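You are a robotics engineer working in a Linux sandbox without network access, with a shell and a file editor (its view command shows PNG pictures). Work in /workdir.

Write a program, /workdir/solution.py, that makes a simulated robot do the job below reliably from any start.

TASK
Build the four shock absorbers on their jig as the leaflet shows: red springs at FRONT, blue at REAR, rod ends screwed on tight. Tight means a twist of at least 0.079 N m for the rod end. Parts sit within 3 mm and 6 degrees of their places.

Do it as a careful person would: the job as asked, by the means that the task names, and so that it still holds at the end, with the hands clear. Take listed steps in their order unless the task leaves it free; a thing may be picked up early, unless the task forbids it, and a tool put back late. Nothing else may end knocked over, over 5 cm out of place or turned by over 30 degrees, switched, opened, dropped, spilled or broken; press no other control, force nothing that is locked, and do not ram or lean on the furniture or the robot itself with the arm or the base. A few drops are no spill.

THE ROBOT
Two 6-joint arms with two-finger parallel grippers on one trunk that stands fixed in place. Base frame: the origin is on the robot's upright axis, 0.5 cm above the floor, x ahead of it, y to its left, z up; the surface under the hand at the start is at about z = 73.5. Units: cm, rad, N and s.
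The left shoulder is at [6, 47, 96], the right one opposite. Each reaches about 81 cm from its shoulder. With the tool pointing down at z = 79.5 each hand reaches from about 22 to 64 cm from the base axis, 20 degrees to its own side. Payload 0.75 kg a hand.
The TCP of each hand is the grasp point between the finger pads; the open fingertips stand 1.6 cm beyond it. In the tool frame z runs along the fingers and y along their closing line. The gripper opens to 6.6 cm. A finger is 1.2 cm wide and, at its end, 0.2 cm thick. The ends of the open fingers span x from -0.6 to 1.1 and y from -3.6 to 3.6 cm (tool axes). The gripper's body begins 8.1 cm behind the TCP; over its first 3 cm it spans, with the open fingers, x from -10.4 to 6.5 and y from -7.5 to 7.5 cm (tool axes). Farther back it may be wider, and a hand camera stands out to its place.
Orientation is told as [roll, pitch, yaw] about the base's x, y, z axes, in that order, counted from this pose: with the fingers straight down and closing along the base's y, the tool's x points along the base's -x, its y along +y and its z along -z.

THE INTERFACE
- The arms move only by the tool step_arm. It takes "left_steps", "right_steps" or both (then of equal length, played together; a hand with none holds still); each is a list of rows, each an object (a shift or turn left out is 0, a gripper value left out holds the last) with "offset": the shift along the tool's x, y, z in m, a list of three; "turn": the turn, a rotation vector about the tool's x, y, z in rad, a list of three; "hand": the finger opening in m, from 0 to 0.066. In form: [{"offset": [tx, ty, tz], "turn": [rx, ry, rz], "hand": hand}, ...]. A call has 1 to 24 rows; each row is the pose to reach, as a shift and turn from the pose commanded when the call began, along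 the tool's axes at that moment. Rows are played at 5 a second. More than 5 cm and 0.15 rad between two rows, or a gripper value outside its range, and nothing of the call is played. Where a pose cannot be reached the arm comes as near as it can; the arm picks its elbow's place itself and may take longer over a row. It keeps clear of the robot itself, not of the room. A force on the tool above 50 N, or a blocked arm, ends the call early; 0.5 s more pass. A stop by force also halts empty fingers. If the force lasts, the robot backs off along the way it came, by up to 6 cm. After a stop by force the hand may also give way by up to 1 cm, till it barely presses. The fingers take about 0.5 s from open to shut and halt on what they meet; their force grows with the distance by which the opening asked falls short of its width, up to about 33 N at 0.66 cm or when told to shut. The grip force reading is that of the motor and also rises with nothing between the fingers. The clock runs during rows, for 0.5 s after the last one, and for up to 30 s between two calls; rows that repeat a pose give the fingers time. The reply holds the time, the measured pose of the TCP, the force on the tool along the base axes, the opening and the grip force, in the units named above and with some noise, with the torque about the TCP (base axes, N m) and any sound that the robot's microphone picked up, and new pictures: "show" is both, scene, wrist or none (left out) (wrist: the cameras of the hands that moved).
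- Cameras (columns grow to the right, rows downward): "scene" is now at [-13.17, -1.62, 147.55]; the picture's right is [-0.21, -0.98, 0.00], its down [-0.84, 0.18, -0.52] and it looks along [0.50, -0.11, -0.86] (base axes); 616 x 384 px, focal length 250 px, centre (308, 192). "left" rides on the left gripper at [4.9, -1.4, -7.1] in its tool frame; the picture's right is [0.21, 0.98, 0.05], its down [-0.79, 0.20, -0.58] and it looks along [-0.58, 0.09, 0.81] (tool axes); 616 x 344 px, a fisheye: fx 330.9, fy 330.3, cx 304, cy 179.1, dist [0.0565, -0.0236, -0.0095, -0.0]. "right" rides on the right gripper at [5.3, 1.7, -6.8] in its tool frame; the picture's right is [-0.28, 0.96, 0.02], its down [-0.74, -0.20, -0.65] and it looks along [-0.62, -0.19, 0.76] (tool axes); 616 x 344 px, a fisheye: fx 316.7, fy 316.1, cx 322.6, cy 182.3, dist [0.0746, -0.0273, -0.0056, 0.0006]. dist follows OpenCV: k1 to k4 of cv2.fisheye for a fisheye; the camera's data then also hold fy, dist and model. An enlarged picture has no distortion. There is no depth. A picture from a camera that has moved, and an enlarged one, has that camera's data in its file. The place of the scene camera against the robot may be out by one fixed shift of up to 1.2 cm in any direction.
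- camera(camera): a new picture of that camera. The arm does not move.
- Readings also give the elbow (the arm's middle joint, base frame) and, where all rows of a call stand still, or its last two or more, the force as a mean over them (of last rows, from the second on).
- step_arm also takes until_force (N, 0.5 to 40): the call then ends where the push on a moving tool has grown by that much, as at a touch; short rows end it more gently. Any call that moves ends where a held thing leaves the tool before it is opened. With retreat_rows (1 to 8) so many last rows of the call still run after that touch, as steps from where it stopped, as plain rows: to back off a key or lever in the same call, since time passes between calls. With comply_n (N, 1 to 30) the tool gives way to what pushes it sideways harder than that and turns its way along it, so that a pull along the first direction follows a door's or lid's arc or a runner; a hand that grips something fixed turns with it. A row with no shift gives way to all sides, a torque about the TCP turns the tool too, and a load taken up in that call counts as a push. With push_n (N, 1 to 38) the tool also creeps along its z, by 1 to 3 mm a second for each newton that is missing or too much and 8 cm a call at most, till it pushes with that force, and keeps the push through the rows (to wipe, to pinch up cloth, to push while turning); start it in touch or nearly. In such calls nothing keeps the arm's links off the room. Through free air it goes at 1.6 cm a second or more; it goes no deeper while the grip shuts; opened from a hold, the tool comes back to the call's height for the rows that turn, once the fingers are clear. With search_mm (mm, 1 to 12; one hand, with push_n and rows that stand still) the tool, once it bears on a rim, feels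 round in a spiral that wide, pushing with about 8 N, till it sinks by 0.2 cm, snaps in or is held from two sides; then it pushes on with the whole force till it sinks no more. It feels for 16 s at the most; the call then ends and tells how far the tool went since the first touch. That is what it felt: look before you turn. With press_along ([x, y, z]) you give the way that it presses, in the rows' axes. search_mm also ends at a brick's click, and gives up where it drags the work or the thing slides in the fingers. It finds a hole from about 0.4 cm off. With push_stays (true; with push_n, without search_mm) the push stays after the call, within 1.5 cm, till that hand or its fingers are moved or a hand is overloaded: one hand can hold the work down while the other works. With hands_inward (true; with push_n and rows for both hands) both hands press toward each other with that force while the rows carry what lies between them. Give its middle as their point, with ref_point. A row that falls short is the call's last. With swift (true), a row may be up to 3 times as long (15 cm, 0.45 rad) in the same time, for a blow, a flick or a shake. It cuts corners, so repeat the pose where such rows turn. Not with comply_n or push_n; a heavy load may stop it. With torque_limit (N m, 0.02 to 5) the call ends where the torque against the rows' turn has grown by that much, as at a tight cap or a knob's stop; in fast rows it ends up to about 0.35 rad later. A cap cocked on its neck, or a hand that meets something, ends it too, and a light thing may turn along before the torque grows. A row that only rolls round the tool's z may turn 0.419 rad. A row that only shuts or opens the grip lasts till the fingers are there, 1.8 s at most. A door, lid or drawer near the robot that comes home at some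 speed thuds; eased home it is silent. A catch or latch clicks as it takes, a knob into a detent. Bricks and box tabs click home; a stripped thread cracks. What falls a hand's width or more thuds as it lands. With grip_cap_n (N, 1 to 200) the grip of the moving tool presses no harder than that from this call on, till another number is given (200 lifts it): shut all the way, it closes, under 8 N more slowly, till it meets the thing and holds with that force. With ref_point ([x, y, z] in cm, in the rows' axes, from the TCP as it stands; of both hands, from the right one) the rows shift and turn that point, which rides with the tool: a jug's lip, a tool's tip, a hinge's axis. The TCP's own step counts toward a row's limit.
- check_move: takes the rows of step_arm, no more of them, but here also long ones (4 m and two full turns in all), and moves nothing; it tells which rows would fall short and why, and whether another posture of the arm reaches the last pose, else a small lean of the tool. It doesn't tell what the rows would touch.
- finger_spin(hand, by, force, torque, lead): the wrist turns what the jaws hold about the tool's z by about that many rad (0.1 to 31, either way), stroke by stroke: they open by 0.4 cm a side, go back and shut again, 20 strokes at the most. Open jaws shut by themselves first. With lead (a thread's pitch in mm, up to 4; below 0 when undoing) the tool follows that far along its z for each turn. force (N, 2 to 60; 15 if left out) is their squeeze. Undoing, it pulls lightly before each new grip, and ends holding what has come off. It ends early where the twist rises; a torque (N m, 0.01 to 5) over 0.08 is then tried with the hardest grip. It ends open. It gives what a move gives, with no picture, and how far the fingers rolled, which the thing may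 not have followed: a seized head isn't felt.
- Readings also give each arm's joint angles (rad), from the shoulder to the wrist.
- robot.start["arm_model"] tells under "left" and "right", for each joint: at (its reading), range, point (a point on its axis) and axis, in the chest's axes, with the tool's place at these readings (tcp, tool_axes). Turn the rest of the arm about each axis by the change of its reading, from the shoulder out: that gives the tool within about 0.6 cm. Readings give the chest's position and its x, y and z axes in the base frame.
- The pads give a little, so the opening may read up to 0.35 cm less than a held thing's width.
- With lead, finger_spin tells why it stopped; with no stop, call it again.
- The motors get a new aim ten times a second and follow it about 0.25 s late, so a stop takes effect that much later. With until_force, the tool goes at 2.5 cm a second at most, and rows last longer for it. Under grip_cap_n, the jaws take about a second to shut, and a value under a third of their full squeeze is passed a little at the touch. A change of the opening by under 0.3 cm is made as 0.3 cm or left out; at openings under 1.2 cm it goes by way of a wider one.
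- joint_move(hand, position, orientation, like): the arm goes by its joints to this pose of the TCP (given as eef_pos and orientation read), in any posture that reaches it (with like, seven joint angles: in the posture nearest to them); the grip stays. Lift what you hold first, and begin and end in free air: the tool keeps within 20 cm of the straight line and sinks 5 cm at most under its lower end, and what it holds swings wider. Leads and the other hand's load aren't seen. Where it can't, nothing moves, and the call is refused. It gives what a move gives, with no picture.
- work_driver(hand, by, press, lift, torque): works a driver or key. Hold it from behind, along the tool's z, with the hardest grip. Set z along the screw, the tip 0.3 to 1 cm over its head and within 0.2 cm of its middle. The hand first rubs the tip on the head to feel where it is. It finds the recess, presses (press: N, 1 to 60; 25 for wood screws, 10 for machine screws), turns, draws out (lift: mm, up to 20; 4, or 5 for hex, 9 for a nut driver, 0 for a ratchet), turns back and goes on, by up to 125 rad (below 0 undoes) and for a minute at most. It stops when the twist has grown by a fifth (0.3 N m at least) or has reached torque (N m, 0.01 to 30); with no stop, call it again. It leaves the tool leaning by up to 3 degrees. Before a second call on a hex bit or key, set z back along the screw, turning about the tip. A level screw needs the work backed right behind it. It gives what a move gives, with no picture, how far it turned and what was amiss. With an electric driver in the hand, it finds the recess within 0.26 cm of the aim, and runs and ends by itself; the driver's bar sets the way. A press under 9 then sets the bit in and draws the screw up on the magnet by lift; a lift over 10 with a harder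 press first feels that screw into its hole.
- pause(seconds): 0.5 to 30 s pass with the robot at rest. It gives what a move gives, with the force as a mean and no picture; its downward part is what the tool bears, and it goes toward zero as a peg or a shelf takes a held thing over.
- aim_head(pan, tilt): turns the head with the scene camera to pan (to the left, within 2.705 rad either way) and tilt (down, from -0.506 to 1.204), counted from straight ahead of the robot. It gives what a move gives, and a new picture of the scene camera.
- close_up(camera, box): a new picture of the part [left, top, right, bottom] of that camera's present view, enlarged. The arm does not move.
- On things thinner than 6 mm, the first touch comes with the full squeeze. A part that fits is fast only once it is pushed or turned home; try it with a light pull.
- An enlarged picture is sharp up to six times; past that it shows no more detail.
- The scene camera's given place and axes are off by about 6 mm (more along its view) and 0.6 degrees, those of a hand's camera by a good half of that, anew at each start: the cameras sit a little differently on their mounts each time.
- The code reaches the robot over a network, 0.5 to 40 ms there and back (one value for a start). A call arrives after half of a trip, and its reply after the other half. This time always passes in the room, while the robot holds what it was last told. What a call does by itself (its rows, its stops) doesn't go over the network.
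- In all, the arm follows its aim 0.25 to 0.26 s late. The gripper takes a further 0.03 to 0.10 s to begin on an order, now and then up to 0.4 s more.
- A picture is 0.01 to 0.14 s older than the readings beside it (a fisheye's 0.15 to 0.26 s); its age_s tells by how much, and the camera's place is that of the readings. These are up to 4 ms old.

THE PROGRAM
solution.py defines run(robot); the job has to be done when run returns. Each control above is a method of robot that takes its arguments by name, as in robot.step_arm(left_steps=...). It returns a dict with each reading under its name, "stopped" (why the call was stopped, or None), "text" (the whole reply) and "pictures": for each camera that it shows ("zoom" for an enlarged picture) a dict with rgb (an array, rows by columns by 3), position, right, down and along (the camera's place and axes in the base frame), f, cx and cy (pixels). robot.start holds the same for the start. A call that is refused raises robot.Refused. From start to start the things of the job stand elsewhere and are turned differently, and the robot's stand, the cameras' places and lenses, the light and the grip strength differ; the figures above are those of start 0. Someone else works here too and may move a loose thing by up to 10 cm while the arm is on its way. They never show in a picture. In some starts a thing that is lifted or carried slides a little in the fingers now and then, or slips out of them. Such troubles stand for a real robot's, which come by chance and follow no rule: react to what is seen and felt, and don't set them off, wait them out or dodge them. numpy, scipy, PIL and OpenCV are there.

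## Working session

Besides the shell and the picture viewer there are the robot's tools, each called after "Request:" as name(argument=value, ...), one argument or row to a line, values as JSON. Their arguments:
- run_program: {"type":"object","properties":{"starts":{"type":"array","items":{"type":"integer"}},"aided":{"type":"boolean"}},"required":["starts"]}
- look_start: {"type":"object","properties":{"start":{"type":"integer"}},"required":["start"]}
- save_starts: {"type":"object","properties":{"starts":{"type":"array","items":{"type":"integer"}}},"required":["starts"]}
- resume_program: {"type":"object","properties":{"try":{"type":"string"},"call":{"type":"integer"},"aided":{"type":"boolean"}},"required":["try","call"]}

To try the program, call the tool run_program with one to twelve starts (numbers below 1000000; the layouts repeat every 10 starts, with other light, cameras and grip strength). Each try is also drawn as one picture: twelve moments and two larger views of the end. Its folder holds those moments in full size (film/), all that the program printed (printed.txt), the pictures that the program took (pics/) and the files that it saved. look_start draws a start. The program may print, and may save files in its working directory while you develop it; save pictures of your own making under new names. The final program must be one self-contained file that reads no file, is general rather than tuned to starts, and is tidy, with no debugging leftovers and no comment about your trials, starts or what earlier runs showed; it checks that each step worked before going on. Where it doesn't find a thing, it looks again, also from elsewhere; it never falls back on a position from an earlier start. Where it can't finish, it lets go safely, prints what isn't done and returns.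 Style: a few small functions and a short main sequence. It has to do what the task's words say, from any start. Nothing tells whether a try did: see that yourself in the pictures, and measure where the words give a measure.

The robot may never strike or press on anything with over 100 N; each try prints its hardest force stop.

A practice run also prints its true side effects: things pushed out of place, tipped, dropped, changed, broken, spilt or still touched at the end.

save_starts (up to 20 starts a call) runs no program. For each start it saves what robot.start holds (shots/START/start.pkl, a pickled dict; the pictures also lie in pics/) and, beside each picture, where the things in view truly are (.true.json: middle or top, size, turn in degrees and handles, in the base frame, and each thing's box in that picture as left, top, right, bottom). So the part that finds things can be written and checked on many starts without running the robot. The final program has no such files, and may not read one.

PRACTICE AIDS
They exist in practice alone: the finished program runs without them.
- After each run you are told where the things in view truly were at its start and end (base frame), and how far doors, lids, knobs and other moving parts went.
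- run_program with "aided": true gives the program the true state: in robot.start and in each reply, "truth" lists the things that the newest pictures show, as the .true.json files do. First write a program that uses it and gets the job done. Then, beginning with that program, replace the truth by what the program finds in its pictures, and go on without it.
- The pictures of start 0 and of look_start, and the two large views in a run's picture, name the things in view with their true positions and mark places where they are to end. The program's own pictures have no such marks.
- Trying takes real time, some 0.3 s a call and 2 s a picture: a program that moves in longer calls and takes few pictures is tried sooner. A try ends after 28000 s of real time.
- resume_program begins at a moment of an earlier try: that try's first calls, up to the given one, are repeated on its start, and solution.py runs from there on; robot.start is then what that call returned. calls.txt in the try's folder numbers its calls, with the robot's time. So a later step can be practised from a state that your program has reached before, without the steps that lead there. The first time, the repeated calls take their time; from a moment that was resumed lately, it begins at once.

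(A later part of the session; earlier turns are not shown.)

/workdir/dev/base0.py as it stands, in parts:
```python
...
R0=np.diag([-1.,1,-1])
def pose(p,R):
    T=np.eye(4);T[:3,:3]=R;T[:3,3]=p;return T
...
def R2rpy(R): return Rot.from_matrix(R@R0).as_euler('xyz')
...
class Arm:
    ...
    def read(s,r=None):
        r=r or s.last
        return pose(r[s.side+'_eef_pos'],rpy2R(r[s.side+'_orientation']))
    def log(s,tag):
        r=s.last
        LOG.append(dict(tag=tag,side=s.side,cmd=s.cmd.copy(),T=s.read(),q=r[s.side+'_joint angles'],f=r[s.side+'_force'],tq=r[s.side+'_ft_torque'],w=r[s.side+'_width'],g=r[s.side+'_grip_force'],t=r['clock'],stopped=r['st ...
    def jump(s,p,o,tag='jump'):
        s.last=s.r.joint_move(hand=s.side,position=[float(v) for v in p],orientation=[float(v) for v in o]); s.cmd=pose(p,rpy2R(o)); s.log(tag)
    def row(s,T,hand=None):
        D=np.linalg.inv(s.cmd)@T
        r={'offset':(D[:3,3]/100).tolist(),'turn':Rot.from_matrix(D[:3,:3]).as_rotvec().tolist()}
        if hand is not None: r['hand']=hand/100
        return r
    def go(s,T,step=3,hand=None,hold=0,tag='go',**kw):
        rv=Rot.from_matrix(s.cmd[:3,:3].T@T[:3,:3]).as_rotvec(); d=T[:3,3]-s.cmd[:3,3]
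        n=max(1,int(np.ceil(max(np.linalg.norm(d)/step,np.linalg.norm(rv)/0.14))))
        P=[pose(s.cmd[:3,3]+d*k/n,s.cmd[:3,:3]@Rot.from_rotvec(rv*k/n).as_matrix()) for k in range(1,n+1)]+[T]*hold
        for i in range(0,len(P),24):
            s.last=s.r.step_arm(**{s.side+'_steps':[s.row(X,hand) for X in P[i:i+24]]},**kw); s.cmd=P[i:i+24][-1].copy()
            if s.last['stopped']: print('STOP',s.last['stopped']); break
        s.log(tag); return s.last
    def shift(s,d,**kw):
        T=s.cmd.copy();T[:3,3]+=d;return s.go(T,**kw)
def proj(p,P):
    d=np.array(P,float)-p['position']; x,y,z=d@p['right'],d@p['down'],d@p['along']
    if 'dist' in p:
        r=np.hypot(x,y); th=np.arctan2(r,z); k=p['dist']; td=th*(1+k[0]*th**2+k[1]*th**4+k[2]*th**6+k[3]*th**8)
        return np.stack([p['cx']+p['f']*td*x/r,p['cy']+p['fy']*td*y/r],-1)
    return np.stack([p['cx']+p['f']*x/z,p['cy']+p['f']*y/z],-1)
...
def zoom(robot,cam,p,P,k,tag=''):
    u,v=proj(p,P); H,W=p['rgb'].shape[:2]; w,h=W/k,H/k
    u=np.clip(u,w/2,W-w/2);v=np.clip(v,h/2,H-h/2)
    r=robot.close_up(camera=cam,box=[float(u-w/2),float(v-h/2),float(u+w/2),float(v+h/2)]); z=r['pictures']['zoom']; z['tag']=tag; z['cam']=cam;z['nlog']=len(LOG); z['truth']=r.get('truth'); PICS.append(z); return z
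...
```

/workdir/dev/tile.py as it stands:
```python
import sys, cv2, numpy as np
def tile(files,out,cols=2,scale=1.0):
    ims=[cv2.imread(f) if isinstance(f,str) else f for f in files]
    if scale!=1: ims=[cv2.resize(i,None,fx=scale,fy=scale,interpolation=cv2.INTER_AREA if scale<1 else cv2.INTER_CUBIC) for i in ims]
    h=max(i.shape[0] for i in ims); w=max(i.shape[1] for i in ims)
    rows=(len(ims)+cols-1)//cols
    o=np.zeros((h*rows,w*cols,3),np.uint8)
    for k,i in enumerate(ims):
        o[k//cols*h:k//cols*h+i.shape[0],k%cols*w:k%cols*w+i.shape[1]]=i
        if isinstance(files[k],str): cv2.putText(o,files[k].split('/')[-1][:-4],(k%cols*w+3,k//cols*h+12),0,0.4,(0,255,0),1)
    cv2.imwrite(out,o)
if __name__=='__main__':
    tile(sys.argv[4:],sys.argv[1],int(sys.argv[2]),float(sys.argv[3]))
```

```bash
cd /workdir/dev; cat > efit.py <<'E'
import numpy as np, cv2, pickle
from scipy.spatial.transform import Rotation as Rot
from scipy.optimize import least_squares
from base0 import pose,proj
np.set_printoptions(precision=3,suppress=True,linewidth=200)
def camT(p): return pose(p['position'],Rot.from_matrix(np.c_[p['right'],p['down'],p['along']]).as_matrix())
def tw(x): return pose(x[:3],Rot.from_rotvec(x[3:6]).as_matrix())
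def ap(T,P): return P@T[:3,:3].T+T[:3,3]
def px(p,C,P):
    d=(P-C[:3,3])@C[:3,:3]; return d[...,:2]/np.maximum(d[...,2:],0.01)*p['f']+[p['cx'],p['cy']]
def line(a,b,n):
    a=np.array(a,float);b=np.array(b,float);t=(np.arange(n)+0.5)/n*0.9+0.05
    return np.c_[a+t[:,None]*(b-a),np.tile((b-a)/np.linalg.norm(b-a),(n,1))]
def rect(x0,x1,y0,y1,z,nx,ny):
    return np.vstack([line([x0,y0,z],[x1,y0,z],nx),line([x1,y0,z],[x1,y1,z],ny),line([x1,y1,z],[x0,y1,z],nx),line([x0,y1,z],[x0,y0,z],ny)])
def search(p,C,E,rng,sig=0.8,thr=2):
    if ('f32',sig) not in p: p['f32',sig]=cv2.GaussianBlur(p['rgb'].astype(np.float32),(0,0),sig)
    u=px(p,C,E[:,:3]); t=px(p,C,E[:,:3]+0.01*E[:,3:6])-u; t/=np.linalg.norm(t,axis=1)[:,None]+1e-12; n=np.c_[-t[:,1],t[:,0]]
    k=np.arange(-rng-2,rng+3); S=(u[:,None]+k[None,:,None]*n[:,None]).astype(np.float32)
    V=cv2.remap(p['f32',sig],S[...,0],S[...,1],cv2.INTER_LINEAR,borderMode=cv2.BORDER_REPLICATE)
    G=np.linalg.norm(V[:,2:]-V[:,:-2],axis=2)/2
    pk=(G[:,1:-1]>=G[:,:-2])&(G[:,1:-1]>=G[:,2:])
    sc=G[:,1:-1]*pk*np.exp(-0.5*(k[2:-2]/(0.7*rng))**2); j=sc.argmax(1); i=np.arange(len(u))
    a,b,c=G[i,j],G[i,j+1],G[i,j+2]; d=k[j+2]+0.5*(a-c)/np.minimum(a-2*b+c,-1e-6)
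    H,W=p['rgb'].shape[:2]
    ok=(sc[i,j]>thr)&(u[:,0]>3)&(u[:,0]<W-4)&(u[:,1]>3)&(u[:,1]<H-4)
    return u+d[:,None]*n,n,ok
def draw(p,C,E,col=(0,255,0),im=None,gain=1.5):
    if im is None: im=np.clip(p['rgb'][:,:,::-1]*gain,0,255).astype(np.uint8).copy()
    for u in px(p,C,E[:,:3]):
        if 0<=u[0]<im.shape[1]-1 and 0<=u[1]<im.shape[0]-1: im[int(u[1]+.5),int(u[0]+.5)]=col
    return im
E
cat > cal1.py <<'E'
from efit import *
from tile import tile
LOG,PICS=pickle.load(open('../runs/006_start0/log.pkl','rb'))
import json
j=json.load(open('../runs/003_start0/pics/009_zoom.json')); sp={k:np.array(v) for k,v in j.items()}; sp['rgb']=cv2.imread('../runs/003_start0/pics/009_zoom.png')[:,:,::-1]
def back(p,u,z):
    C=camT(p); d=C[:3,:3]@np.r_[(np.array(u)-[p['cx'],p['cy']])/p['f'],1]; return C[:3,3]+d*(z-C[2,3])/d[2]
for u in [(88,110),(543,147),(546,250),(65,211),(113,186),(276,199),(275,219),(109,206),(333,204),(500,218),(500,238),(332,224)]: print(back(sp,u,74.0))
tile([np.clip(p['rgb'][:,:,::-1]*1.5,0,255).astype(np.uint8) for p in PICS],'a.png',5,0.4)
print([p['f'] for p in PICS])
E
python3 cal1.py
```

```text
[54.875 11.649 74.   ]
[ 51.697 -17.913  74.   ]
[ 43.575 -17.058  74.   ]
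[46.55  12.404 74.   ]
[48.518  9.562 74.   ]
[47.483 -0.693 74.   ]
[45.926 -0.623 74.   ]
[46.938  9.701 74.   ]
[47.089 -4.242 74.   ]
[ 45.997 -14.528  74.   ]
[ 44.474 -14.364  74.   ]
[45.541 -4.132 74.   ]
[384.0, 381.3, 391.0, 401.5, 389.2, 362.7, 383.4, 392.5, 346.4, 374.8, 342.9, 371.3, 346.4]
```

View /workdir/dev/a.png

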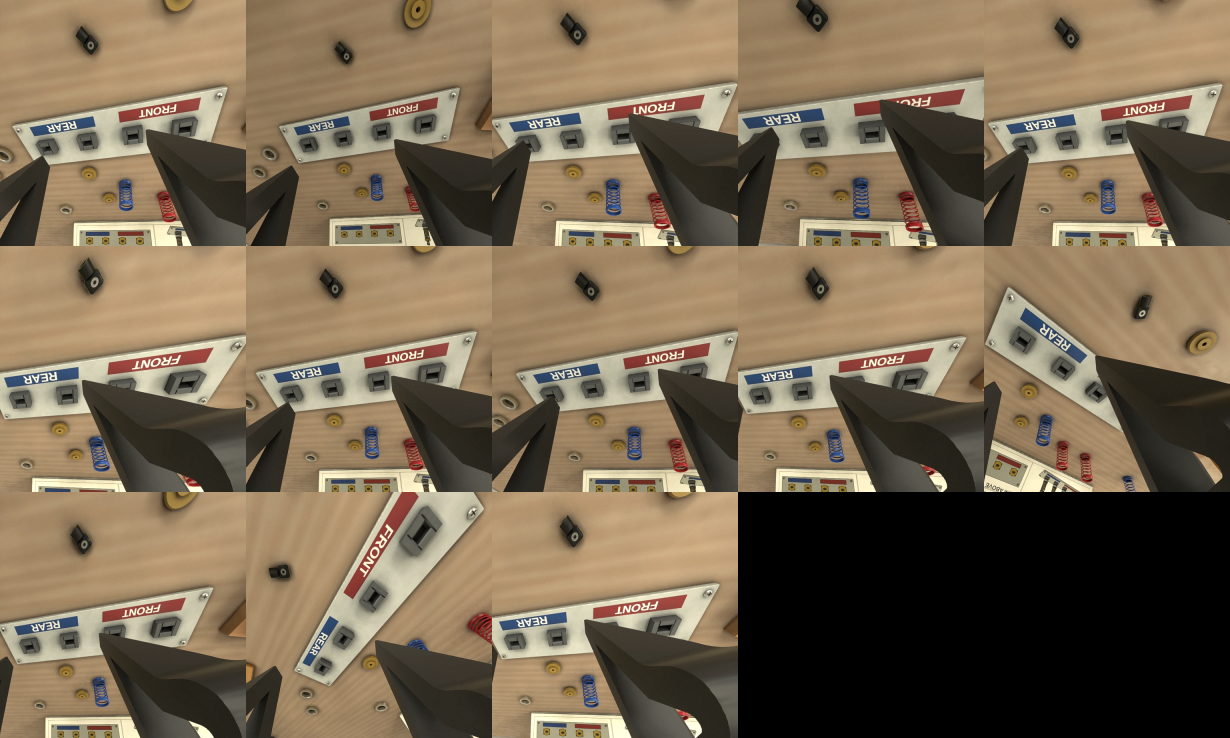

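```bash
cd /workdir/dev; cat > cal2.py <<'E'
from efit import *
from tile import tile
import json,sys
def loadpic(f):
    j=json.load(open(f+'.json')); sp={k:np.array(v) for k,v in j.items()}; sp['rgb']=cv2.imread(f+'.png')[:,:,::-1].copy(); return sp
def jig(g):
    L,x0,x1,a0,a1,b0,b1=g
    return np.vstack([rect(x0,x1,-L,L,0,20,60),rect(a0,a1,b0,b1,0,8,30),rect(a0,a1,-b1,-b0,0,8,30)])
def world(T,E,s=1): return np.c_[ap(T,E[:,:3]*s),E[:,3:6]@T[:3,:3].T]
def coarse(p,C,J,g):
    im=p['rgb'].astype(float); r,gg,b=im[...,0],im[...,1],im[...,2]
    E=jig(g)[160:]; W=world(J,E); n=len(E)//2
    D=[]
    for m in ((r>1.9*gg)&(r>1.9*b)&(r>40),(b>1.6*r)&(b>40)):
        m=cv2.morphologyEx(m.astype(np.uint8),cv2.MORPH_CLOSE,np.ones((9,9)))
        e=cv2.morphologyEx(m,cv2.MORPH_GRADIENT,np.ones((2,2))); D.append(cv2.distanceTransform(1-e,cv2.DIST_L2,5))
    from scipy.ndimage import map_coordinates
    def f(x):
        u=px(p,C@tw(x),W[:,:3]); ins=(u>0).all(1)&(u<615).all(1)
        return np.r_[np.r_[map_coordinates(D[0],u[:n,::-1].T,order=1,mode='nearest'),map_coordinates(D[1],u[n:,::-1].T,order=1,mode='nearest')]*ins,x[:3]*2,x[3:]*30]
    best=min((least_squares(f,np.r_[0,0,0,a,b,0],loss='soft_l1',diff_step=None,x_scale=[1,1,1,.05,.05,.05]) for a in(-.05,0,.05) for b in(-.05,0,.05)),key=lambda r:r.cost)
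    return C@tw(best.x)
def refine(p,C,W,rngs=(6,3,2)):
    for rng in rngs:
        m,n,ok=search(p,C,W,rng)
        r=least_squares(lambda x:((px(p,C@tw(x),W[ok,:3])-m[ok])*n[ok]).sum(1),np.zeros(6),loss='cauchy',f_scale=0.3*rng/2)
        C=C@tw(r.x)
    return C,np.median(abs(r.fun))
if __name__=='__main__':
    LOG,PICS=pickle.load(open('../runs/006_start0/log.pkl','rb'))
    sp=loadpic('../runs/003_start0/pics/009_zoom')
    g=np.array([14.8,-4.7,3.55,-4.0,-2.45,1.8,12.1])
    J=pose([49.75,-2.75,74.0],Rot.from_euler('z',-0.103).as_matrix())
    Cs=[camT(sp)]+[coarse(p,camT(p),J,g) for p in PICS]; P=[sp]+PICS
    for rng in (8,4,3,2,2):
        M=[search(p,C,world(J,jig(g)),rng) for p,C in zip(P,Cs)]
        def f(x):
            gg=g+np.r_[x[:3],0,x[3:5],0]; W=world(J,jig(gg))
            return np.concatenate([((px(p,C@tw(x[5+6*i:11+6*i]),W[ok,:3])-m[ok])*n[ok]).sum(1) for i,(p,C,(m,n,ok)) in enumerate(zip(P,Cs,M))])
        r=least_squares(f,np.zeros(5+6*len(P)),loss='cauchy',f_scale=0.15*rng,max_nfev=15); x=r.x
        g=g+np.r_[x[:3],0,x[3:5],0]; Cs=[C@tw(x[5+6*i:11+6*i]) for i,C in enumerate(Cs)]; print(g,np.median(abs(r.fun)))
    for p,C in zip(PICS,Cs[1:]):
        l=LOG[p['nlog']-1]; T=l['T']; X=np.linalg.inv(T)@camT(p); Tt=C@np.linalg.inv(X)
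        print(T[:3,3],'dpos',Tt[:3,3]-T[:3,3],'drot base',np.degrees(Rot.from_matrix(Tt[:3,:3]@T[:3,:3].T).as_rotvec()),'tool',np.degrees(Rot.from_matrix(T[:3,:3].T@Tt[:3,:3]).as_rotvec()),X[:3,3])
    tile([draw(P[i],Cs[i],world(J,jig(g))) for i in (1,12)],'a.png',2)
E
python3 cal2.py
```

```text
[14.876 -4.652  3.861 -4.    -2.398  1.796 12.1  ] 0.1967071287708618
[14.817 -4.638  3.665 -4.    -2.412  1.791 12.1  ] 0.060967850939026076
[14.815 -4.637  3.659 -4.    -2.412  1.79  12.1  ] 0.052191405518178996
[14.813 -4.636  3.656 -4.    -2.412  1.789 12.1  ] 0.050052473149764215
[14.813 -4.636  3.655 -4.    -2.412  1.789 12.1  ] 0.04997314256497805
[41.76 -2.28 89.17] dpos [ 1.582  1.254 -0.484] drot base [-3.948 -2.333 -1.997] tool [ 3.937 -2.289  2.068] [ 5.468  1.664 -6.951]
[41.83 -2.23 94.56] dpos [ 1.204  0.937 -0.859] drot base [-4.022 -1.845 -3.004] tool [ 3.996 -1.793  3.07 ] [ 5.44   1.668 -6.971]
[41.56 -2.57 86.19] dpos [ 1.537  1.234 -0.532] drot base [-4.021 -2.427 -1.715] tool [ 3.962 -2.335  1.963] [ 5.476  1.647 -6.936]
[41.66 -2.39 83.55] dpos [ 1.567  1.208 -0.536] drot base [-3.93  -2.454 -1.386] tool [ 3.902 -2.407  1.54 ] [ 5.466  1.691 -6.922]
[41.74 -2.33 87.26] dpos [ 1.54   1.239 -0.489] drot base [-4.005 -2.394 -1.868] tool [ 3.963 -2.326  2.034] [ 5.433  1.704 -6.926]
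[41.67 -8.31 86.56] dpos [ 1.538  1.15  -0.502] drot base [-3.989 -2.123 -0.877] tool [ 3.95  -2.09   1.104] [ 5.452  1.647 -6.941]
[42.04 -2.36 88.64] dpos [ 1.555  1.253 -0.485] drot base [-3.974 -2.326 -1.96 ] tool [ 3.956 -2.298  2.028] [ 5.438  1.662 -6.956]
[42.03 -0.45 88.44] dpos [ 1.197  0.584 -1.051] drot base [-4.735 -1.645 -2.861] tool [ 4.701 -1.598  2.944] [ 5.444  1.688 -6.993]
[41.64 -6.42 86.5 ] dpos [ 1.577  1.205 -0.42 ] drot base [-3.895 -2.314 -1.099] tool [ 3.847 -2.271  1.334] [ 5.451  1.664 -6.925]
[ 43.65 -10.05  88.59] dpos [  1.614   0.207 -10.753] drot base [-7.404 -0.979 41.075] tool [  7.711   4.699 -40.76 ] [ 5.48   1.656 -6.917]
[41.77 -6.33 88.54] dpos [ 1.566  1.185 -0.456] drot base [-3.974 -2.131 -1.209] tool [ 3.961 -2.117  1.272] [ 5.44   1.674 -6.945]
[43.75 -2.28 90.56] dpos [ 1.531  0.575 -0.472] drot base [-3.771 -1.624 -3.085] tool [ 1.466 -3.792  3.138] [ 5.427  1.654 -6.944]
[41.42 -6.29 86.52] dpos [ 1.555  1.164 -0.497] drot base [-3.967 -2.252 -1.078] tool [ 3.922 -2.213  1.298] [ 5.456  1.688 -6.947]
```

```bash
cd /workdir; cat >> dev/base0.py <<'E'
def lean(head,tilt):
    """tool whose +x side faces 'head' azimuth, leaning back toward it by tilt"""
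    return Rot.from_euler('ZY',[head+np.pi,-tilt]).as_matrix()@R0
def camnow(robot,A):
    c=dict(robot.start['pictures'][A.side]); M=A.read()@np.linalg.inv(A.read(robot.start))
    c['position']=M[:3,:3]@c['position']+M[:3,3]
    for k in ('right','down','along'): c[k]=M[:3,:3]@c[k]
    return c
def wz(robot,A,P,w,tag=''):
    u,v=proj(camnow(robot,A),P); u=np.clip(u,w/2,616-w/2); v=np.clip(v,w/2,344-w/2)
    r=robot.close_up(camera=A.side,box=[u-w/2,v-w/2,u+w/2,v+w/2]); z=r['pictures']['zoom']; z['cam']=A.side; z['nlog']=len(LOG); z['tag']=tag; z['T']=A.read(); z['w']=A.last[A.side+'_width']; z['truth']=r.get('truth'); PICS.append(z); return z
def settle(A,T,n=3):
    for i in range(n):
        A.shift(T[:3,3]-A.read()[:3,3],hold=1)
E
cat dev/base0.py - > solution.py <<'E'
def main(robot):
    L,R=Arm(robot,'left'),Arm(robot,'right')
    r=robot.aim_head(pan=-0.1,tilt=0.8); p=r['pictures']['scene']
    sh=np.array([6,-47.])
    for name,P in (('collar',[50.8,-29.9,73.9]),('cup',[27.6,-3.5,74.1]),('rod',[36.5,-3.2,74.1]),('rodup',[35.0,-27.3,75.5])):
        P=np.array(P); az=np.arctan2(*(sh-P[:2])[::-1])
        for da,t in ((0,0),(0.3,0.55),(-1.0,0.3),(0,-0.3)):
            Rm=lean(az+da,t); T=pose(P+[0,0,3.0]-Rm[:,2]*2.5,Rm)
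            if t==0: R.shift([0,0,90-R.cmd[2,3]]); R.go(pose(T[:3,3]+[0,0,9],Rm))
            R.go(pose(T[:3,3]+[0,0,2.5],Rm)); settle(R,T); wz(robot,R,P,220,name)
            R.shift([0,0,3])
    R.shift([0,0,90-R.cmd[2,3]])
    sh=np.array([6,47.])
    for name,P,h in (('damper',[47.3,25.5,80],8),('spring',[67.6,25.9,76.3],5)):
        P=np.array(P); az=np.arctan2(*(sh-P[:2])[::-1])
        for da,t,d in ((0,0.3,3),(0.3,0.7,5),(-0.3,0.9,6)):
            Rm=lean(az+da,t); T=pose(P+[0,0,h*np.cos(t)**2]-Rm[:,2]*d,Rm)
            L.go(pose(T[:3,3]+[0,0,6],Rm)); settle(L,T); wz(robot,L,P,260,name); L.shift([0,0,8])
    # hand silhouettes
    P=np.array([38,-3,100.]); v=P-p['position']; v/=np.linalg.norm(v)
    z=np.array([0,1.,0]); z-=v*(v@z); z/=np.linalg.norm(z)
    Lr=lean(np.pi,0.3)
    L.go(pose([30,45,105],lean(np.pi,0)))
    for k,y in enumerate((v,np.cross(v,z))):
        Rm=np.c_[np.cross(y,z),y,z]
        try: R.jump(P,R2rpy(Rm))
        except robot.Refused as e: print(e); continue
        R.shift([0,0,0],hold=2); z1=zoom(robot,'scene',p,P-z*9,5,'hand'); z1['T']=R.read()
        for w in (6.6,3.0,0.0) if k==1 else (6.6,):
            R.shift([0,0,0],hand=w,hold=4); z1=zoom(robot,'scene',p,P-z*3,10,'fing'); z1['T']=R.read(); z1['w']=R.last['right_width']
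            if k==1: wz(robot,R,R.read()[:3,3],330,'own')
E
```

```text
(no output)
```

Request:
run_program(
  starts=[0],
  aided=true,
)

```text
start 0: the program ran to its end; ended at 162 s after 160 calls; force stops 0; side effects: none; picture: runs/007_start0/film.png
truly, at the start (base frame, cm): damper middle [47.3, 25.5, 79.4], turned 67.0 degrees; preload collar middle [50.8, -29.9, 73.9], turned -118.0 degrees; red coil spring middle [66.0, 10.4, 76.3], turned -104.0 degrees; yellow spring cup middle [36.0, 5.9, 74.1], turned 35.0 degrees; damper middle [53.2, 23.4, 79.4], turned 37.0 degrees; preload collar middle [47.2, -23.9, 73.9], turned -77.0 degrees; red coil spring middle [65.3, 3.4, 76.3], turned -83.0 degrees; yellow spring cup middle [63.4, -8.1, 74.1], turned 149.0 degrees; damper middle [45.1, 19.6, 79.4], turned -139.0 degrees; preload collar middle [65.8, -20.1, 73.9], turned 155.0 degrees; blue coil spring middle [67.6, 25.9, 76.3], turned -9.0 degrees; yellow spring cup middle [27.6, -3.5, 74.1], turned 3.0 degrees; damper middle [51.0, 17.5, 79.4], turned -157.0 degrees; preload collar middle [39.6, -43.6, 73.9], turned -175.0 degrees; blue coil spring middle [60.1, -3.8, 76.3], turned -87.0 degrees; yellow spring cup middle [55.1, -9.8, 74.1], turned -50.0 degrees
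truly, at the end (base frame, cm): damper middle [47.3, 25.5, 79.4], turned 67.0 degrees; preload collar middle [50.8, -29.9, 73.9], turned -118.0 degrees; red coil spring middle [66.0, 10.4, 76.3], turned -104.0 degrees; yellow spring cup middle [36.0, 5.9, 74.1], turned 35.0 degrees; damper middle [53.2, 23.4, 79.4], turned 37.0 degrees; preload collar middle [47.2, -23.9, 73.9], turned -77.0 degrees; red coil spring middle [65.3, 3.4, 76.3], turned -83.0 degrees; yellow spring cup middle [63.4, -8.1, 74.1], turned 149.0 degrees; damper middle [45.1, 19.6, 79.4], turned -139.0 degrees; preload collar middle [65.8, -20.1, 73.9], turned 155.0 degrees; blue coil spring middle [67.6, 25.9, 76.3], turned -9.0 degrees; yellow spring cup middle [27.6, -3.5, 74.1], turned 3.0 degrees; damper middle [51.0, 17.5, 79.4], turned -157.0 degrees; preload collar middle [39.6, -43.6, 73.9], turned -175.0 degrees; blue coil spring middle [60.1, -3.8, 76.3], turned -87.0 degrees; yellow spring cup middle [55.1, -9.8, 74.1], turned -50.0 degrees
real time 83
```

```bash
cd /workdir/dev; cat > show.py <<'E'
import sys,glob,pickle,numpy as np
from tile import tile
def load(d=None):
    d=sorted(glob.glob('/workdir/runs/'+(d or '')+'*'))[-1]; return pickle.load(open(d+'/log.pkl','rb'))
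def br(p,g=1.5): return np.clip(p['rgb'][:,:,::-1]*g,0,255).astype(np.uint8)
E
python3 -c "
from show import *
LOG,P=load()
tile([br(p) for p in P[:16]],'a.png',4,0.5)
tile([br(p) for p in P[16:22]],'b.png',3,0.7)
tile([br(p) for p in P[22:] if p['tag']!='own'],'c.png',2,1)
"
```

```text
(no output)
```

View /workdir/dev/a.png

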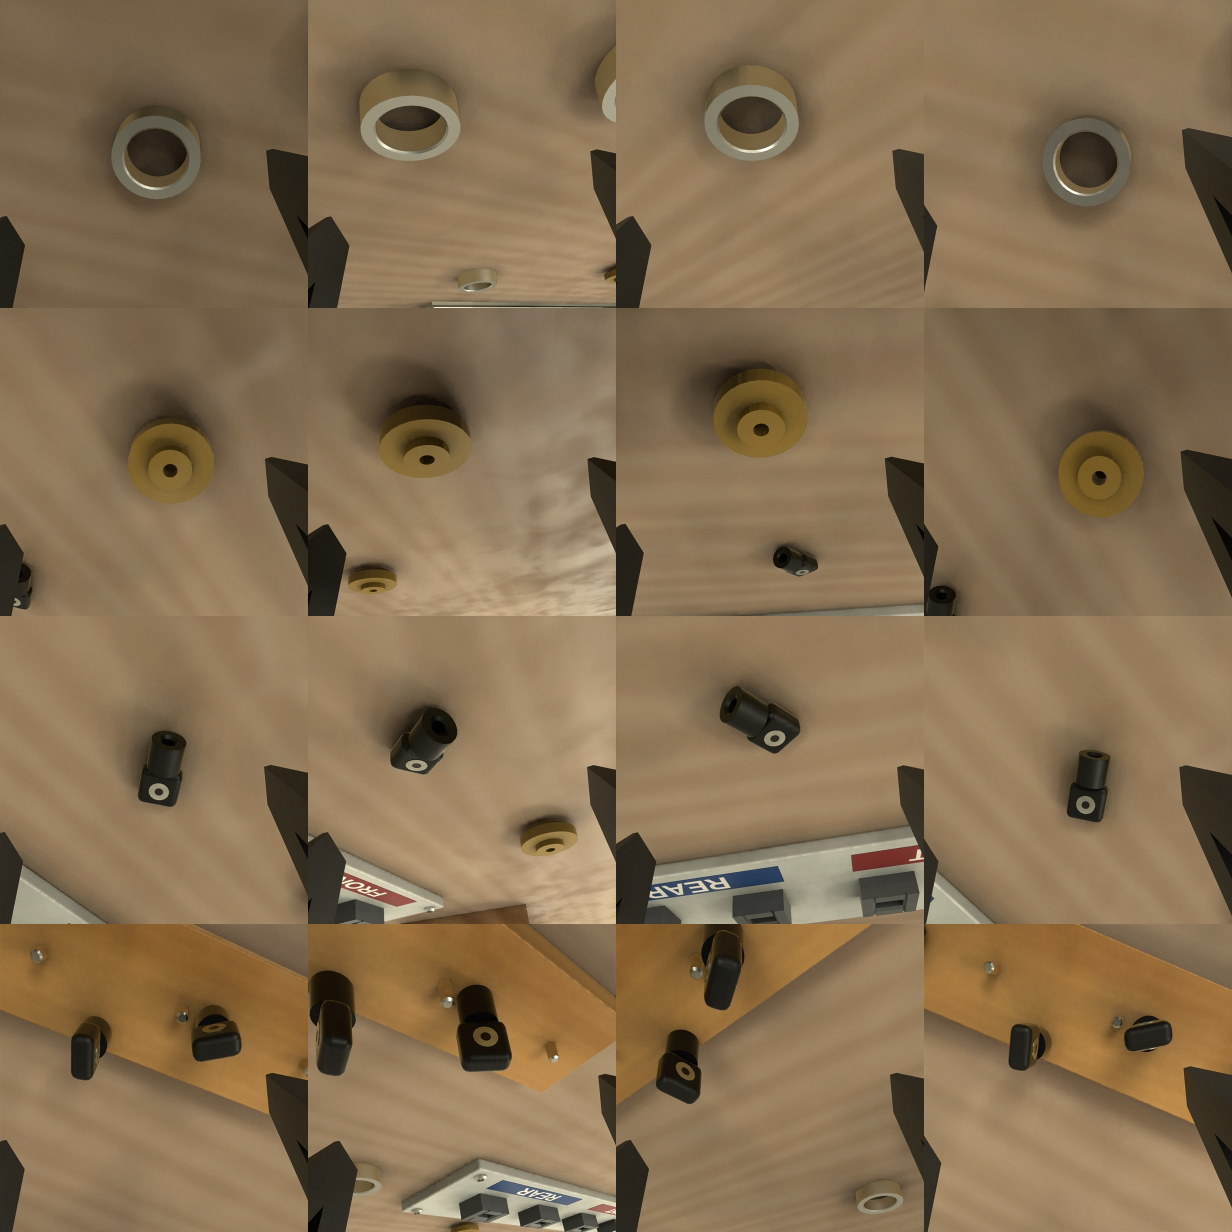

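View /workdir/dev/b.png

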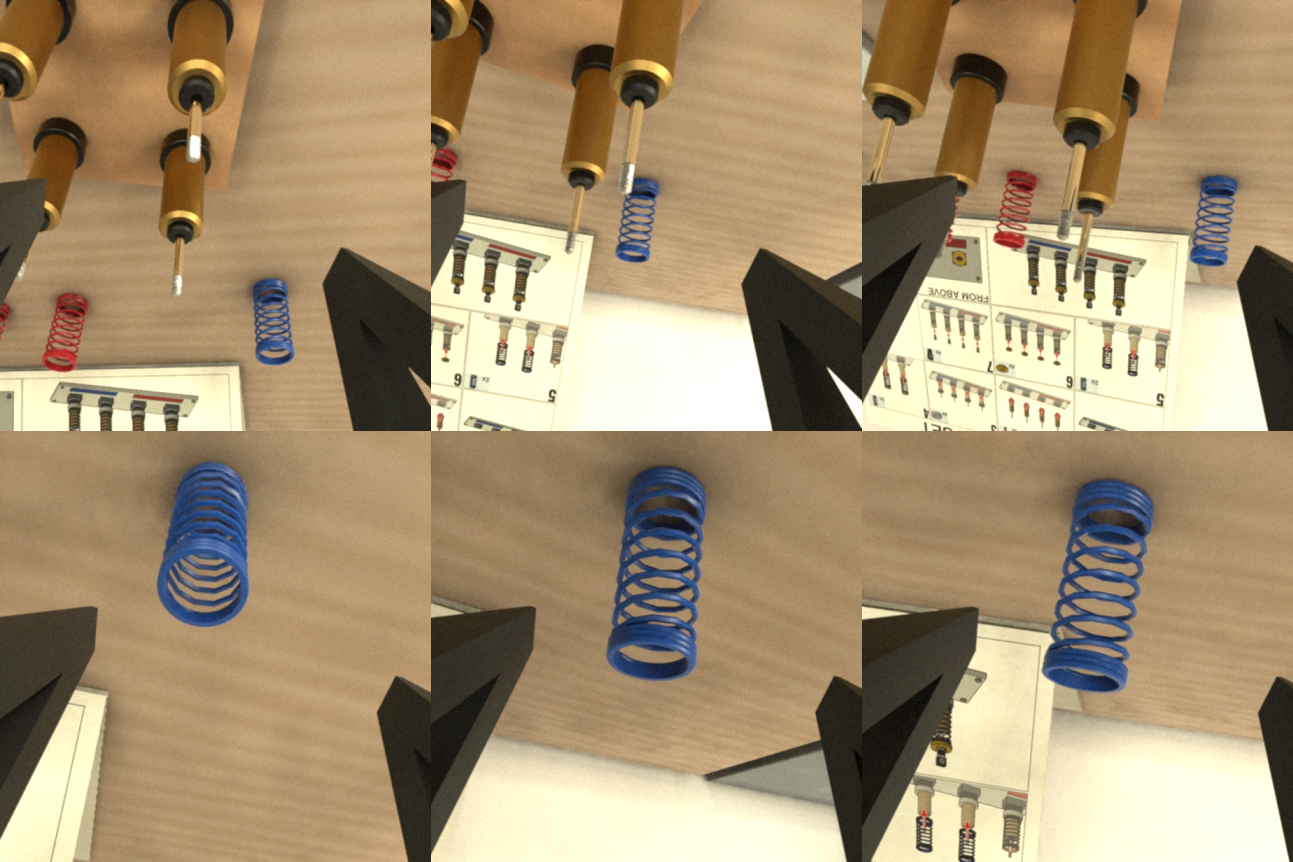

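View /workdir/dev/c.png

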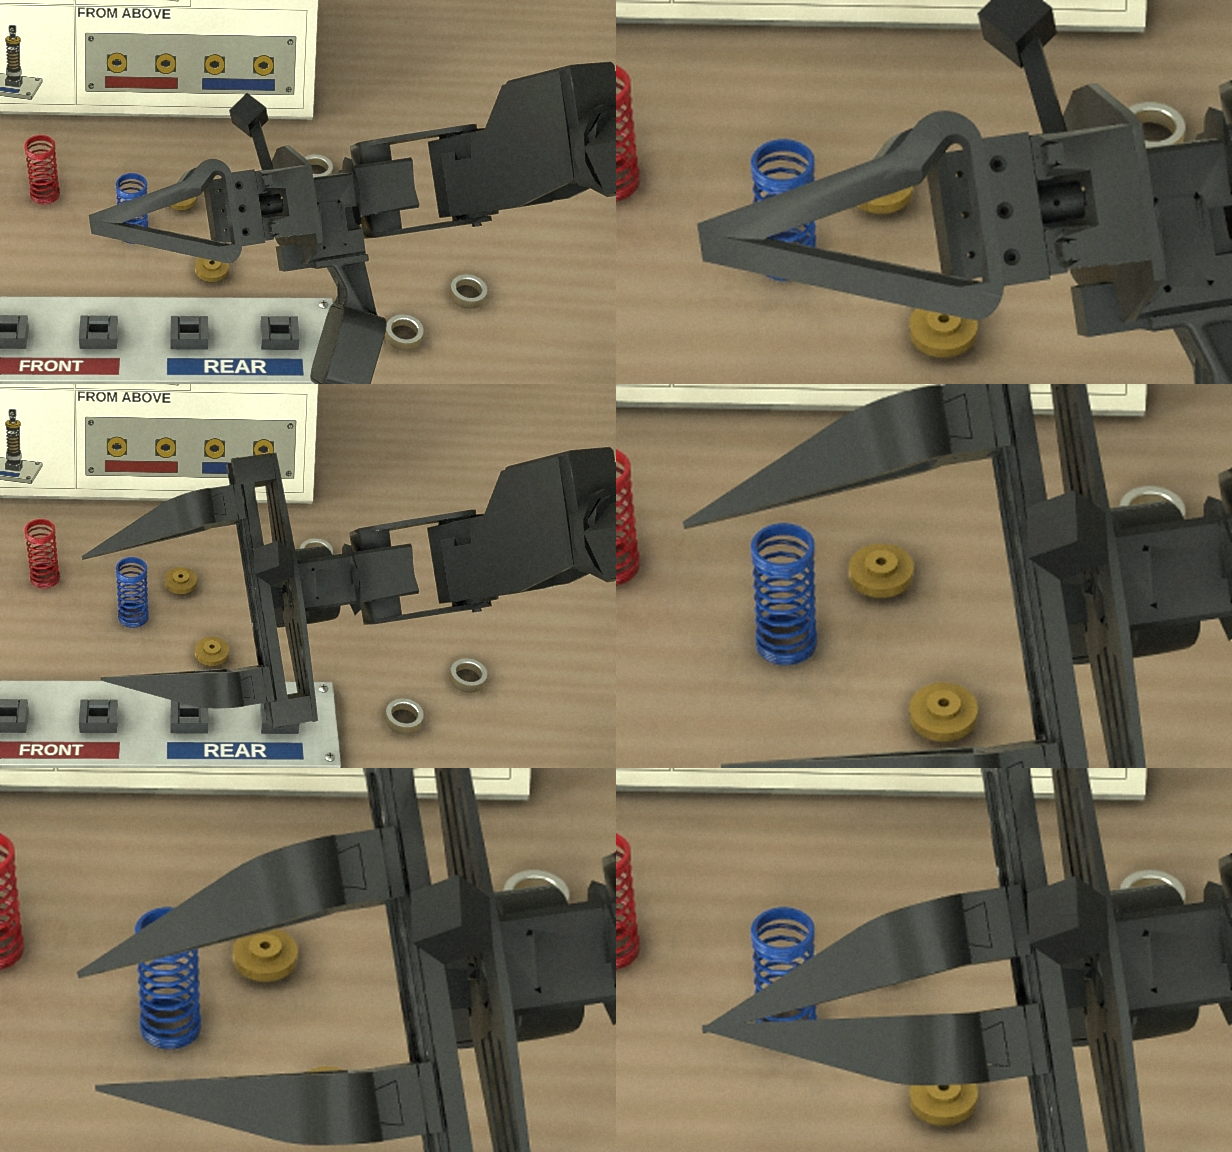

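```bash
cd /workdir; cp runs/007_start0/log.pkl dev/parts0.pkl; cat >> dev/base0.py <<'E'
def Rz(a): c,s=np.cos(a),np.sin(a); return np.array([[c,-s,0],[s,c,0],[0,0,1]])
def Ry(a): c,s=np.cos(a),np.sin(a); return np.array([[c,0,s],[0,1,0],[-s,0,c]])
class K:
    def __init__(s,start,side):
        m=start['arm_model'][side]; P=np.array(m['point']); n=np.linalg.norm
        s.sh=P[1]+[0,0,96]; s.L=[n(P[3]-P[1]),n(P[5]-P[3]),n(m['tcp']-P[5])]; s.sg=1 if side=='right' else -1
    def mine(s,q): q=np.array(q)[[0,1,3,4,5,6]]; return q*[s.sg,1,1,s.sg,1,s.sg]+[0,.19595,-.19595,0,0,0]
    def fk(s,q):
        u=Rz(q[0])@Ry(q[1]); f=u@Ry(q[2]); R=f@Rz(q[3])@Ry(q[4])@Rz(q[5])
        return pose(s.sh+s.L[0]*u[:,2]+s.L[1]*f[:,2]+s.L[2]*R[:,2],R)
    def ik(s,T):
        w=T[:3,3]-s.L[2]*T[:3,2]-s.sh; a,b=s.L[:2]; c=(w@w-a*a-b*b)/(2*a*b)
        if abs(c)>1: return None
        q2=np.arccos(c); q0=np.arctan2(w[1],w[0]); q1=np.arctan2(np.hypot(w[0],w[1]),w[2])-np.arctan2(b*np.sin(q2),a+b*c)
        M=(Rz(q0)@Ry(q1+q2)).T@T[:3,:3]
        return np.array([q0,q1,q2,np.arctan2(M[1,2],M[0,2]),np.arccos(np.clip(M[2,2],-1,1)),np.arctan2(M[2,1],-M[2,0])])
def goq(A,q,tag='q',hold=2,slow=1,hand=None):
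    q0=A.K.ik(A.cmd); ts=np.linspace(0,1,30); Ts=[A.K.fk(q0+(q-q0)*t) for t in ts]
    n=max(max(np.linalg.norm(a[:3,3]-b[:3,3])/4.5,Rot.from_matrix(a[:3,:3].T@b[:3,:3]).magnitude()/0.14) for a,b in zip(Ts,Ts[1:]))*29
    n=max(int(np.ceil(n*1.6*slow)),3); P=[A.K.fk(q0+(q-q0)*(1-np.cos(np.pi*k/n))/2) for k in range(1,n+1)]; P+=[P[-1]]*hold
    for i in range(0,len(P),24):
        A.last=A.r.step_arm(**{A.side+'_steps':[A.row(X,hand) for X in P[i:i+24]]}); A.cmd=P[i:i+24][-1].copy()
        if A.last['stopped'] or 'reach' in A.last['text']: print('STOP',A.last['stopped'],A.last['text'][:200])
    A.log(tag)
E
cat dev/base0.py - > solution.py <<'E'
def main(robot):
    L,R=Arm(robot,'left'),Arm(robot,'right'); L.K=K(robot.start,'left'); R.K=K(robot.start,'right')
    L.jump([22,62,105],[0,0,0.5]); R.jump([22,-62,105],[0,0,-0.5])
    d=[t for t in robot.start['truth'] if t['name']=='damper'][0]['centre'][0]
    J=np.array({47:[49,-2.5,74],35:[47.5,-2,74.6],46:[50,-6.5,75]}[round(d)])
    r=robot.aim_head(pan=-0.1,tilt=0.8); p=r['pictures']['scene']
    zoom(robot,'scene',p,J,6); zoom(robot,'scene',p,J,2.5)
    rng=np.random.default_rng(int(d))
    for A in (R,L):
        q00=A.K.ik(A.cmd); n=0
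        while n<22:
            P=J+[rng.uniform(-25,8),rng.uniform(-32,32),rng.uniform(17,24)]
            az=np.arctan2(*(P-J)[1::-1])+rng.normal()*0.3; el=np.arctan2(P[2]-J[2]+5,np.hypot(*(P-J)[:2])+5)
            T=pose(P,lean(az,np.pi/2-0.66-el)@Rot.from_rotvec(rng.normal(size=3)*0.15).as_matrix()); q=A.K.ik(T)
            if q is None or q[2]<0.5 or q[2]>2.3 or not 0.4<q[4]<2.1 or abs(q[5])>2.8: continue
            q0=A.K.ik(A.cmd)
            if min(A.K.fk(q0+(q-q0)*t)[2,3] for t in np.linspace(0,1,12))<J[2]+16: continue
            n+=1; dq=np.array([.015,.06,.03,.04,.025,.025])*np.r_[rng.choice([-1,1]),-1,rng.choice([-1,1],4)]
            goq(A,q,'long'); goq(A,q+dq*1.5,'fwd',slow=3)
            if n%4==0: wz(robot,A,J,330,'cal')
            goq(A,q,'back',slow=3); wz(robot,A,J,330,'cal')
        goq(A,q00,'long')
        for w in (6.6,4.5,2.5,1.3,0):
            goq(A,q00,'w',hand=w,hold=4); wz(robot,A,A.read()[:3,3]+A.read()[:3,2],300,'own')
E
```

```text
(no output)
```

Request:
run_program(
  starts=[0,3,4],
  aided=true,
)

```text
start 0: the program ran to its end; ended at 365 s after 217 calls; force stops 0; side effects: none; picture: runs/008_start0/film.png
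truly, at the start (base frame, cm): damper middle [47.3, 25.5, 79.4], turned 67.0 degrees; preload collar middle [50.8, -29.9, 73.9], turned -118.0 degrees; red coil spring middle [66.0, 10.4, 76.3], turned -104.0 degrees; yellow spring cup middle [36.0, 5.9, 74.1], turned 35.0 degrees; damper middle [53.2, 23.4, 79.4], turned 37.0 degrees; preload collar middle [47.2, -23.9, 73.9], turned -77.0 degrees; red coil spring middle [65.3, 3.4, 76.3], turned -83.0 degrees; yellow spring cup middle [63.4, -8.1, 74.1], turned 149.0 degrees; damper middle [45.1, 19.6, 79.4], turned -139.0 degrees; preload collar middle [65.8, -20.1, 73.9], turned 155.0 degrees; blue coil spring middle [67.6, 25.9, 76.3], turned -9.0 degrees; yellow spring cup middle [27.6, -3.5, 74.1], turned 3.0 degrees; damper middle [51.0, 17.5, 79.4], turned -157.0 degrees; preload collar middle [39.6, -43.6, 73.9], turned -175.0 degrees; blue coil spring middle [60.1, -3.8, 76.3], turned -87.0 degrees; yellow spring cup middle [55.1, -9.8, 74.1], turned -50.0 degrees
truly, at the end (base frame, cm): damper middle [47.3, 25.5, 79.4], turned 67.0 degrees; preload collar middle [50.8, -29.9, 73.9], turned -118.0 degrees; red coil spring middle [66.0, 10.4, 76.3], turned -104.0 degrees; yellow spring cup middle [36.0, 5.9, 74.1], turned 35.0 degrees; damper middle [53.2, 23.4, 79.4], turned 37.0 degrees; preload collar middle [47.2, -23.9, 73.9], turned -77.0 degrees; red coil spring middle [65.3, 3.4, 76.3], turned -83.0 degrees; yellow spring cup middle [63.4, -8.1, 74.1], turned 149.0 degrees; damper middle [45.1, 19.6, 79.4], turned -139.0 degrees; preload collar middle [65.8, -20.1, 73.9], turned 155.0 degrees; blue coil spring middle [67.6, 25.9, 76.3], turned -9.0 degrees; yellow spring cup middle [27.6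, -3.5, 74.1], turned 3.0 degrees; damper middle [51.0, 17.5, 79.4], turned -157.0 degrees; preload collar middle [39.6, -43.6, 73.9], turned -175.0 degrees; blue coil spring middle [60.1, -3.8, 76.3], turned -87.0 degrees; yellow spring cup middle [55.1, -9.8, 74.1], turned -50.0 degrees
real time 191

start 3: the program ran to its end; ended at 380 s after 221 calls; force stops 0; side effects: none; picture: runs/008_start3/film.png
truly, at the start (base frame, cm): damper middle [35.1, 21.8, 79.7], turned 126.0 degrees; preload collar middle [36.0, -1.6, 74.5], turned -165.0 degrees; red coil spring middle [63.6, 25.4, 76.8], turned -84.0 degrees; yellow spring cup middle [42.9, -22.1, 74.6], turned 166.0 degrees; damper middle [41.1, 22.1, 79.7], turned -24.0 degrees; preload collar middle [59.7, -14.4, 74.5], turned -46.0 degrees; red coil spring middle [53.3, 10.3, 76.8], turned -111.0 degrees; yellow spring cup middle [43.5, -46.3, 74.6], turned -37.0 degrees; damper middle [35.5, 15.8, 79.7], turned 122.0 degrees; preload collar middle [31.1, -10.7, 74.5], turned -107.0 degrees; blue coil spring middle [61.9, 5.0, 76.8], turned 48.0 degrees; yellow spring cup middle [63.7, -23.1, 74.6], turned 131.0 degrees; damper middle [41.5, 16.1, 79.7], turned 158.0 degrees; preload collar middle [65.4, -11.2, 74.5], turned 126.0 degrees; blue coil spring middle [53.3, 19.6, 76.8], turned -92.0 degrees; yellow spring cup middle [40.4, -9.1, 74.6], turned -82.0 degrees
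truly, at the end (base frame, cm): damper middle [35.1, 21.8, 79.7], turned 126.0 degrees; preload collar middle [36.0, -1.6, 74.5], turned -165.0 degrees; red coil spring middle [63.6, 25.4, 76.8], turned -84.0 degrees; yellow spring cup middle [42.9, -22.1, 74.6], turned 166.0 degrees; damper middle [41.1, 22.1, 79.7], turned -24.0 degrees; preload collar middle [59.7, -14.4, 74.5], turned -46.0 degrees; red coil spring middle [53.3, 10.3, 76.8], turned -111.0 degrees; yellow spring cup middle [43.5, -46.3, 74.6], turned -37.0 degrees; damper middle [35.5, 15.8, 79.7], turned 122.0 degrees; preload collar middle [31.1, -10.7, 74.5], turned -107.0 degrees; blue coil spring middle [61.9, 5.0, 76.8], turned 48.0 degrees; yellow spring cup middle [63.7, -23.1, 74.6], turned 131.0 degrees; damper middle [41.5, 16.1, 79.7], turned 158.0 degrees; preload collar middle [65.4, -11.2, 74.5], turned 126.0 degrees; blue coil spring middle [53.3, 19.6, 76.8], turned -92.0 degrees; yellow spring cup middle [40.4, -9.1, 74.6], turned -82.0 degrees
real time 204

start 4: the program ran to its end; ended at 372 s after 222 calls; force stops 0; side effects: none; picture: runs/008_start4/film.png
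truly, at the start (base frame, cm): damper middle [46.4, 26.2, 81.0], turned -148.0 degrees; preload collar middle [42.4, -47.5, 75.0], turned -163.0 degrees; red coil spring middle [60.0, -0.5, 77.7], turned 88.0 degrees; yellow spring cup middle [41.5, -10.1, 75.2], turned -71.0 degrees; damper middle [53.1, 24.4, 81.0], turned 30.0 degrees; preload collar middle [67.4, -32.4, 75.0], turned 88.0 degrees; red coil spring middle [67.6, 9.9, 77.7], turned -71.0 degrees; yellow spring cup middle [58.8, -9.1, 75.2], turned 66.0 degrees; damper middle [44.6, 19.6, 81.0], turned -49.0 degrees; preload collar middle [64.0, -23.0, 75.0], turned -86.0 degrees; blue coil spring middle [53.6, 33.4, 77.7], turned 132.0 degrees; yellow spring cup middle [52.9, -45.7, 75.2], turned 170.0 degrees; damper middle [51.3, 17.8, 81.0], turned -15.0 degrees; preload collar middle [31.0, -29.6, 75.0], turned 132.0 degrees; blue coil spring middle [59.6, 5.1, 77.7], turned -71.0 degrees; yellow spring cup middle [57.0, -34.8, 75.2], turned -15.0 degrees
truly, at the end (base frame, cm): damper middle [46.4, 26.2, 81.0], turned -148.0 degrees; preload collar middle [42.4, -47.5, 75.0], turned -163.0 degrees; red coil spring middle [60.0, -0.5, 77.7], turned 88.0 degrees; yellow spring cup middle [41.5, -10.1, 75.2], turned -71.0 degrees; damper middle [53.1, 24.4, 81.0], turned 30.0 degrees; preload collar middle [67.4, -32.4, 75.0], turned 88.0 degrees; red coil spring middle [67.6, 9.9, 77.7], turned -71.0 degrees; yellow spring cup middle [58.8, -9.1, 75.2], turned 66.0 degrees; damper middle [44.6, 19.6, 81.0], turned -49.0 degrees; preload collar middle [64.0, -23.0, 75.0], turned -86.0 degrees; blue coil spring middle [53.6, 33.4, 77.7], turned 132.0 degrees; yellow spring cup middle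 [52.9, -45.7, 75.2], turned 170.0 degrees; damper middle [51.3, 17.8, 81.0], turned -15.0 degrees; preload collar middle [31.0, -29.6, 75.0], turned 132.0 degrees; blue coil spring middle [59.6, 5.1, 77.7], turned -71.0 degrees; yellow spring cup middle [57.0, -34.8, 75.2], turned -15.0 degrees
real time 199
```

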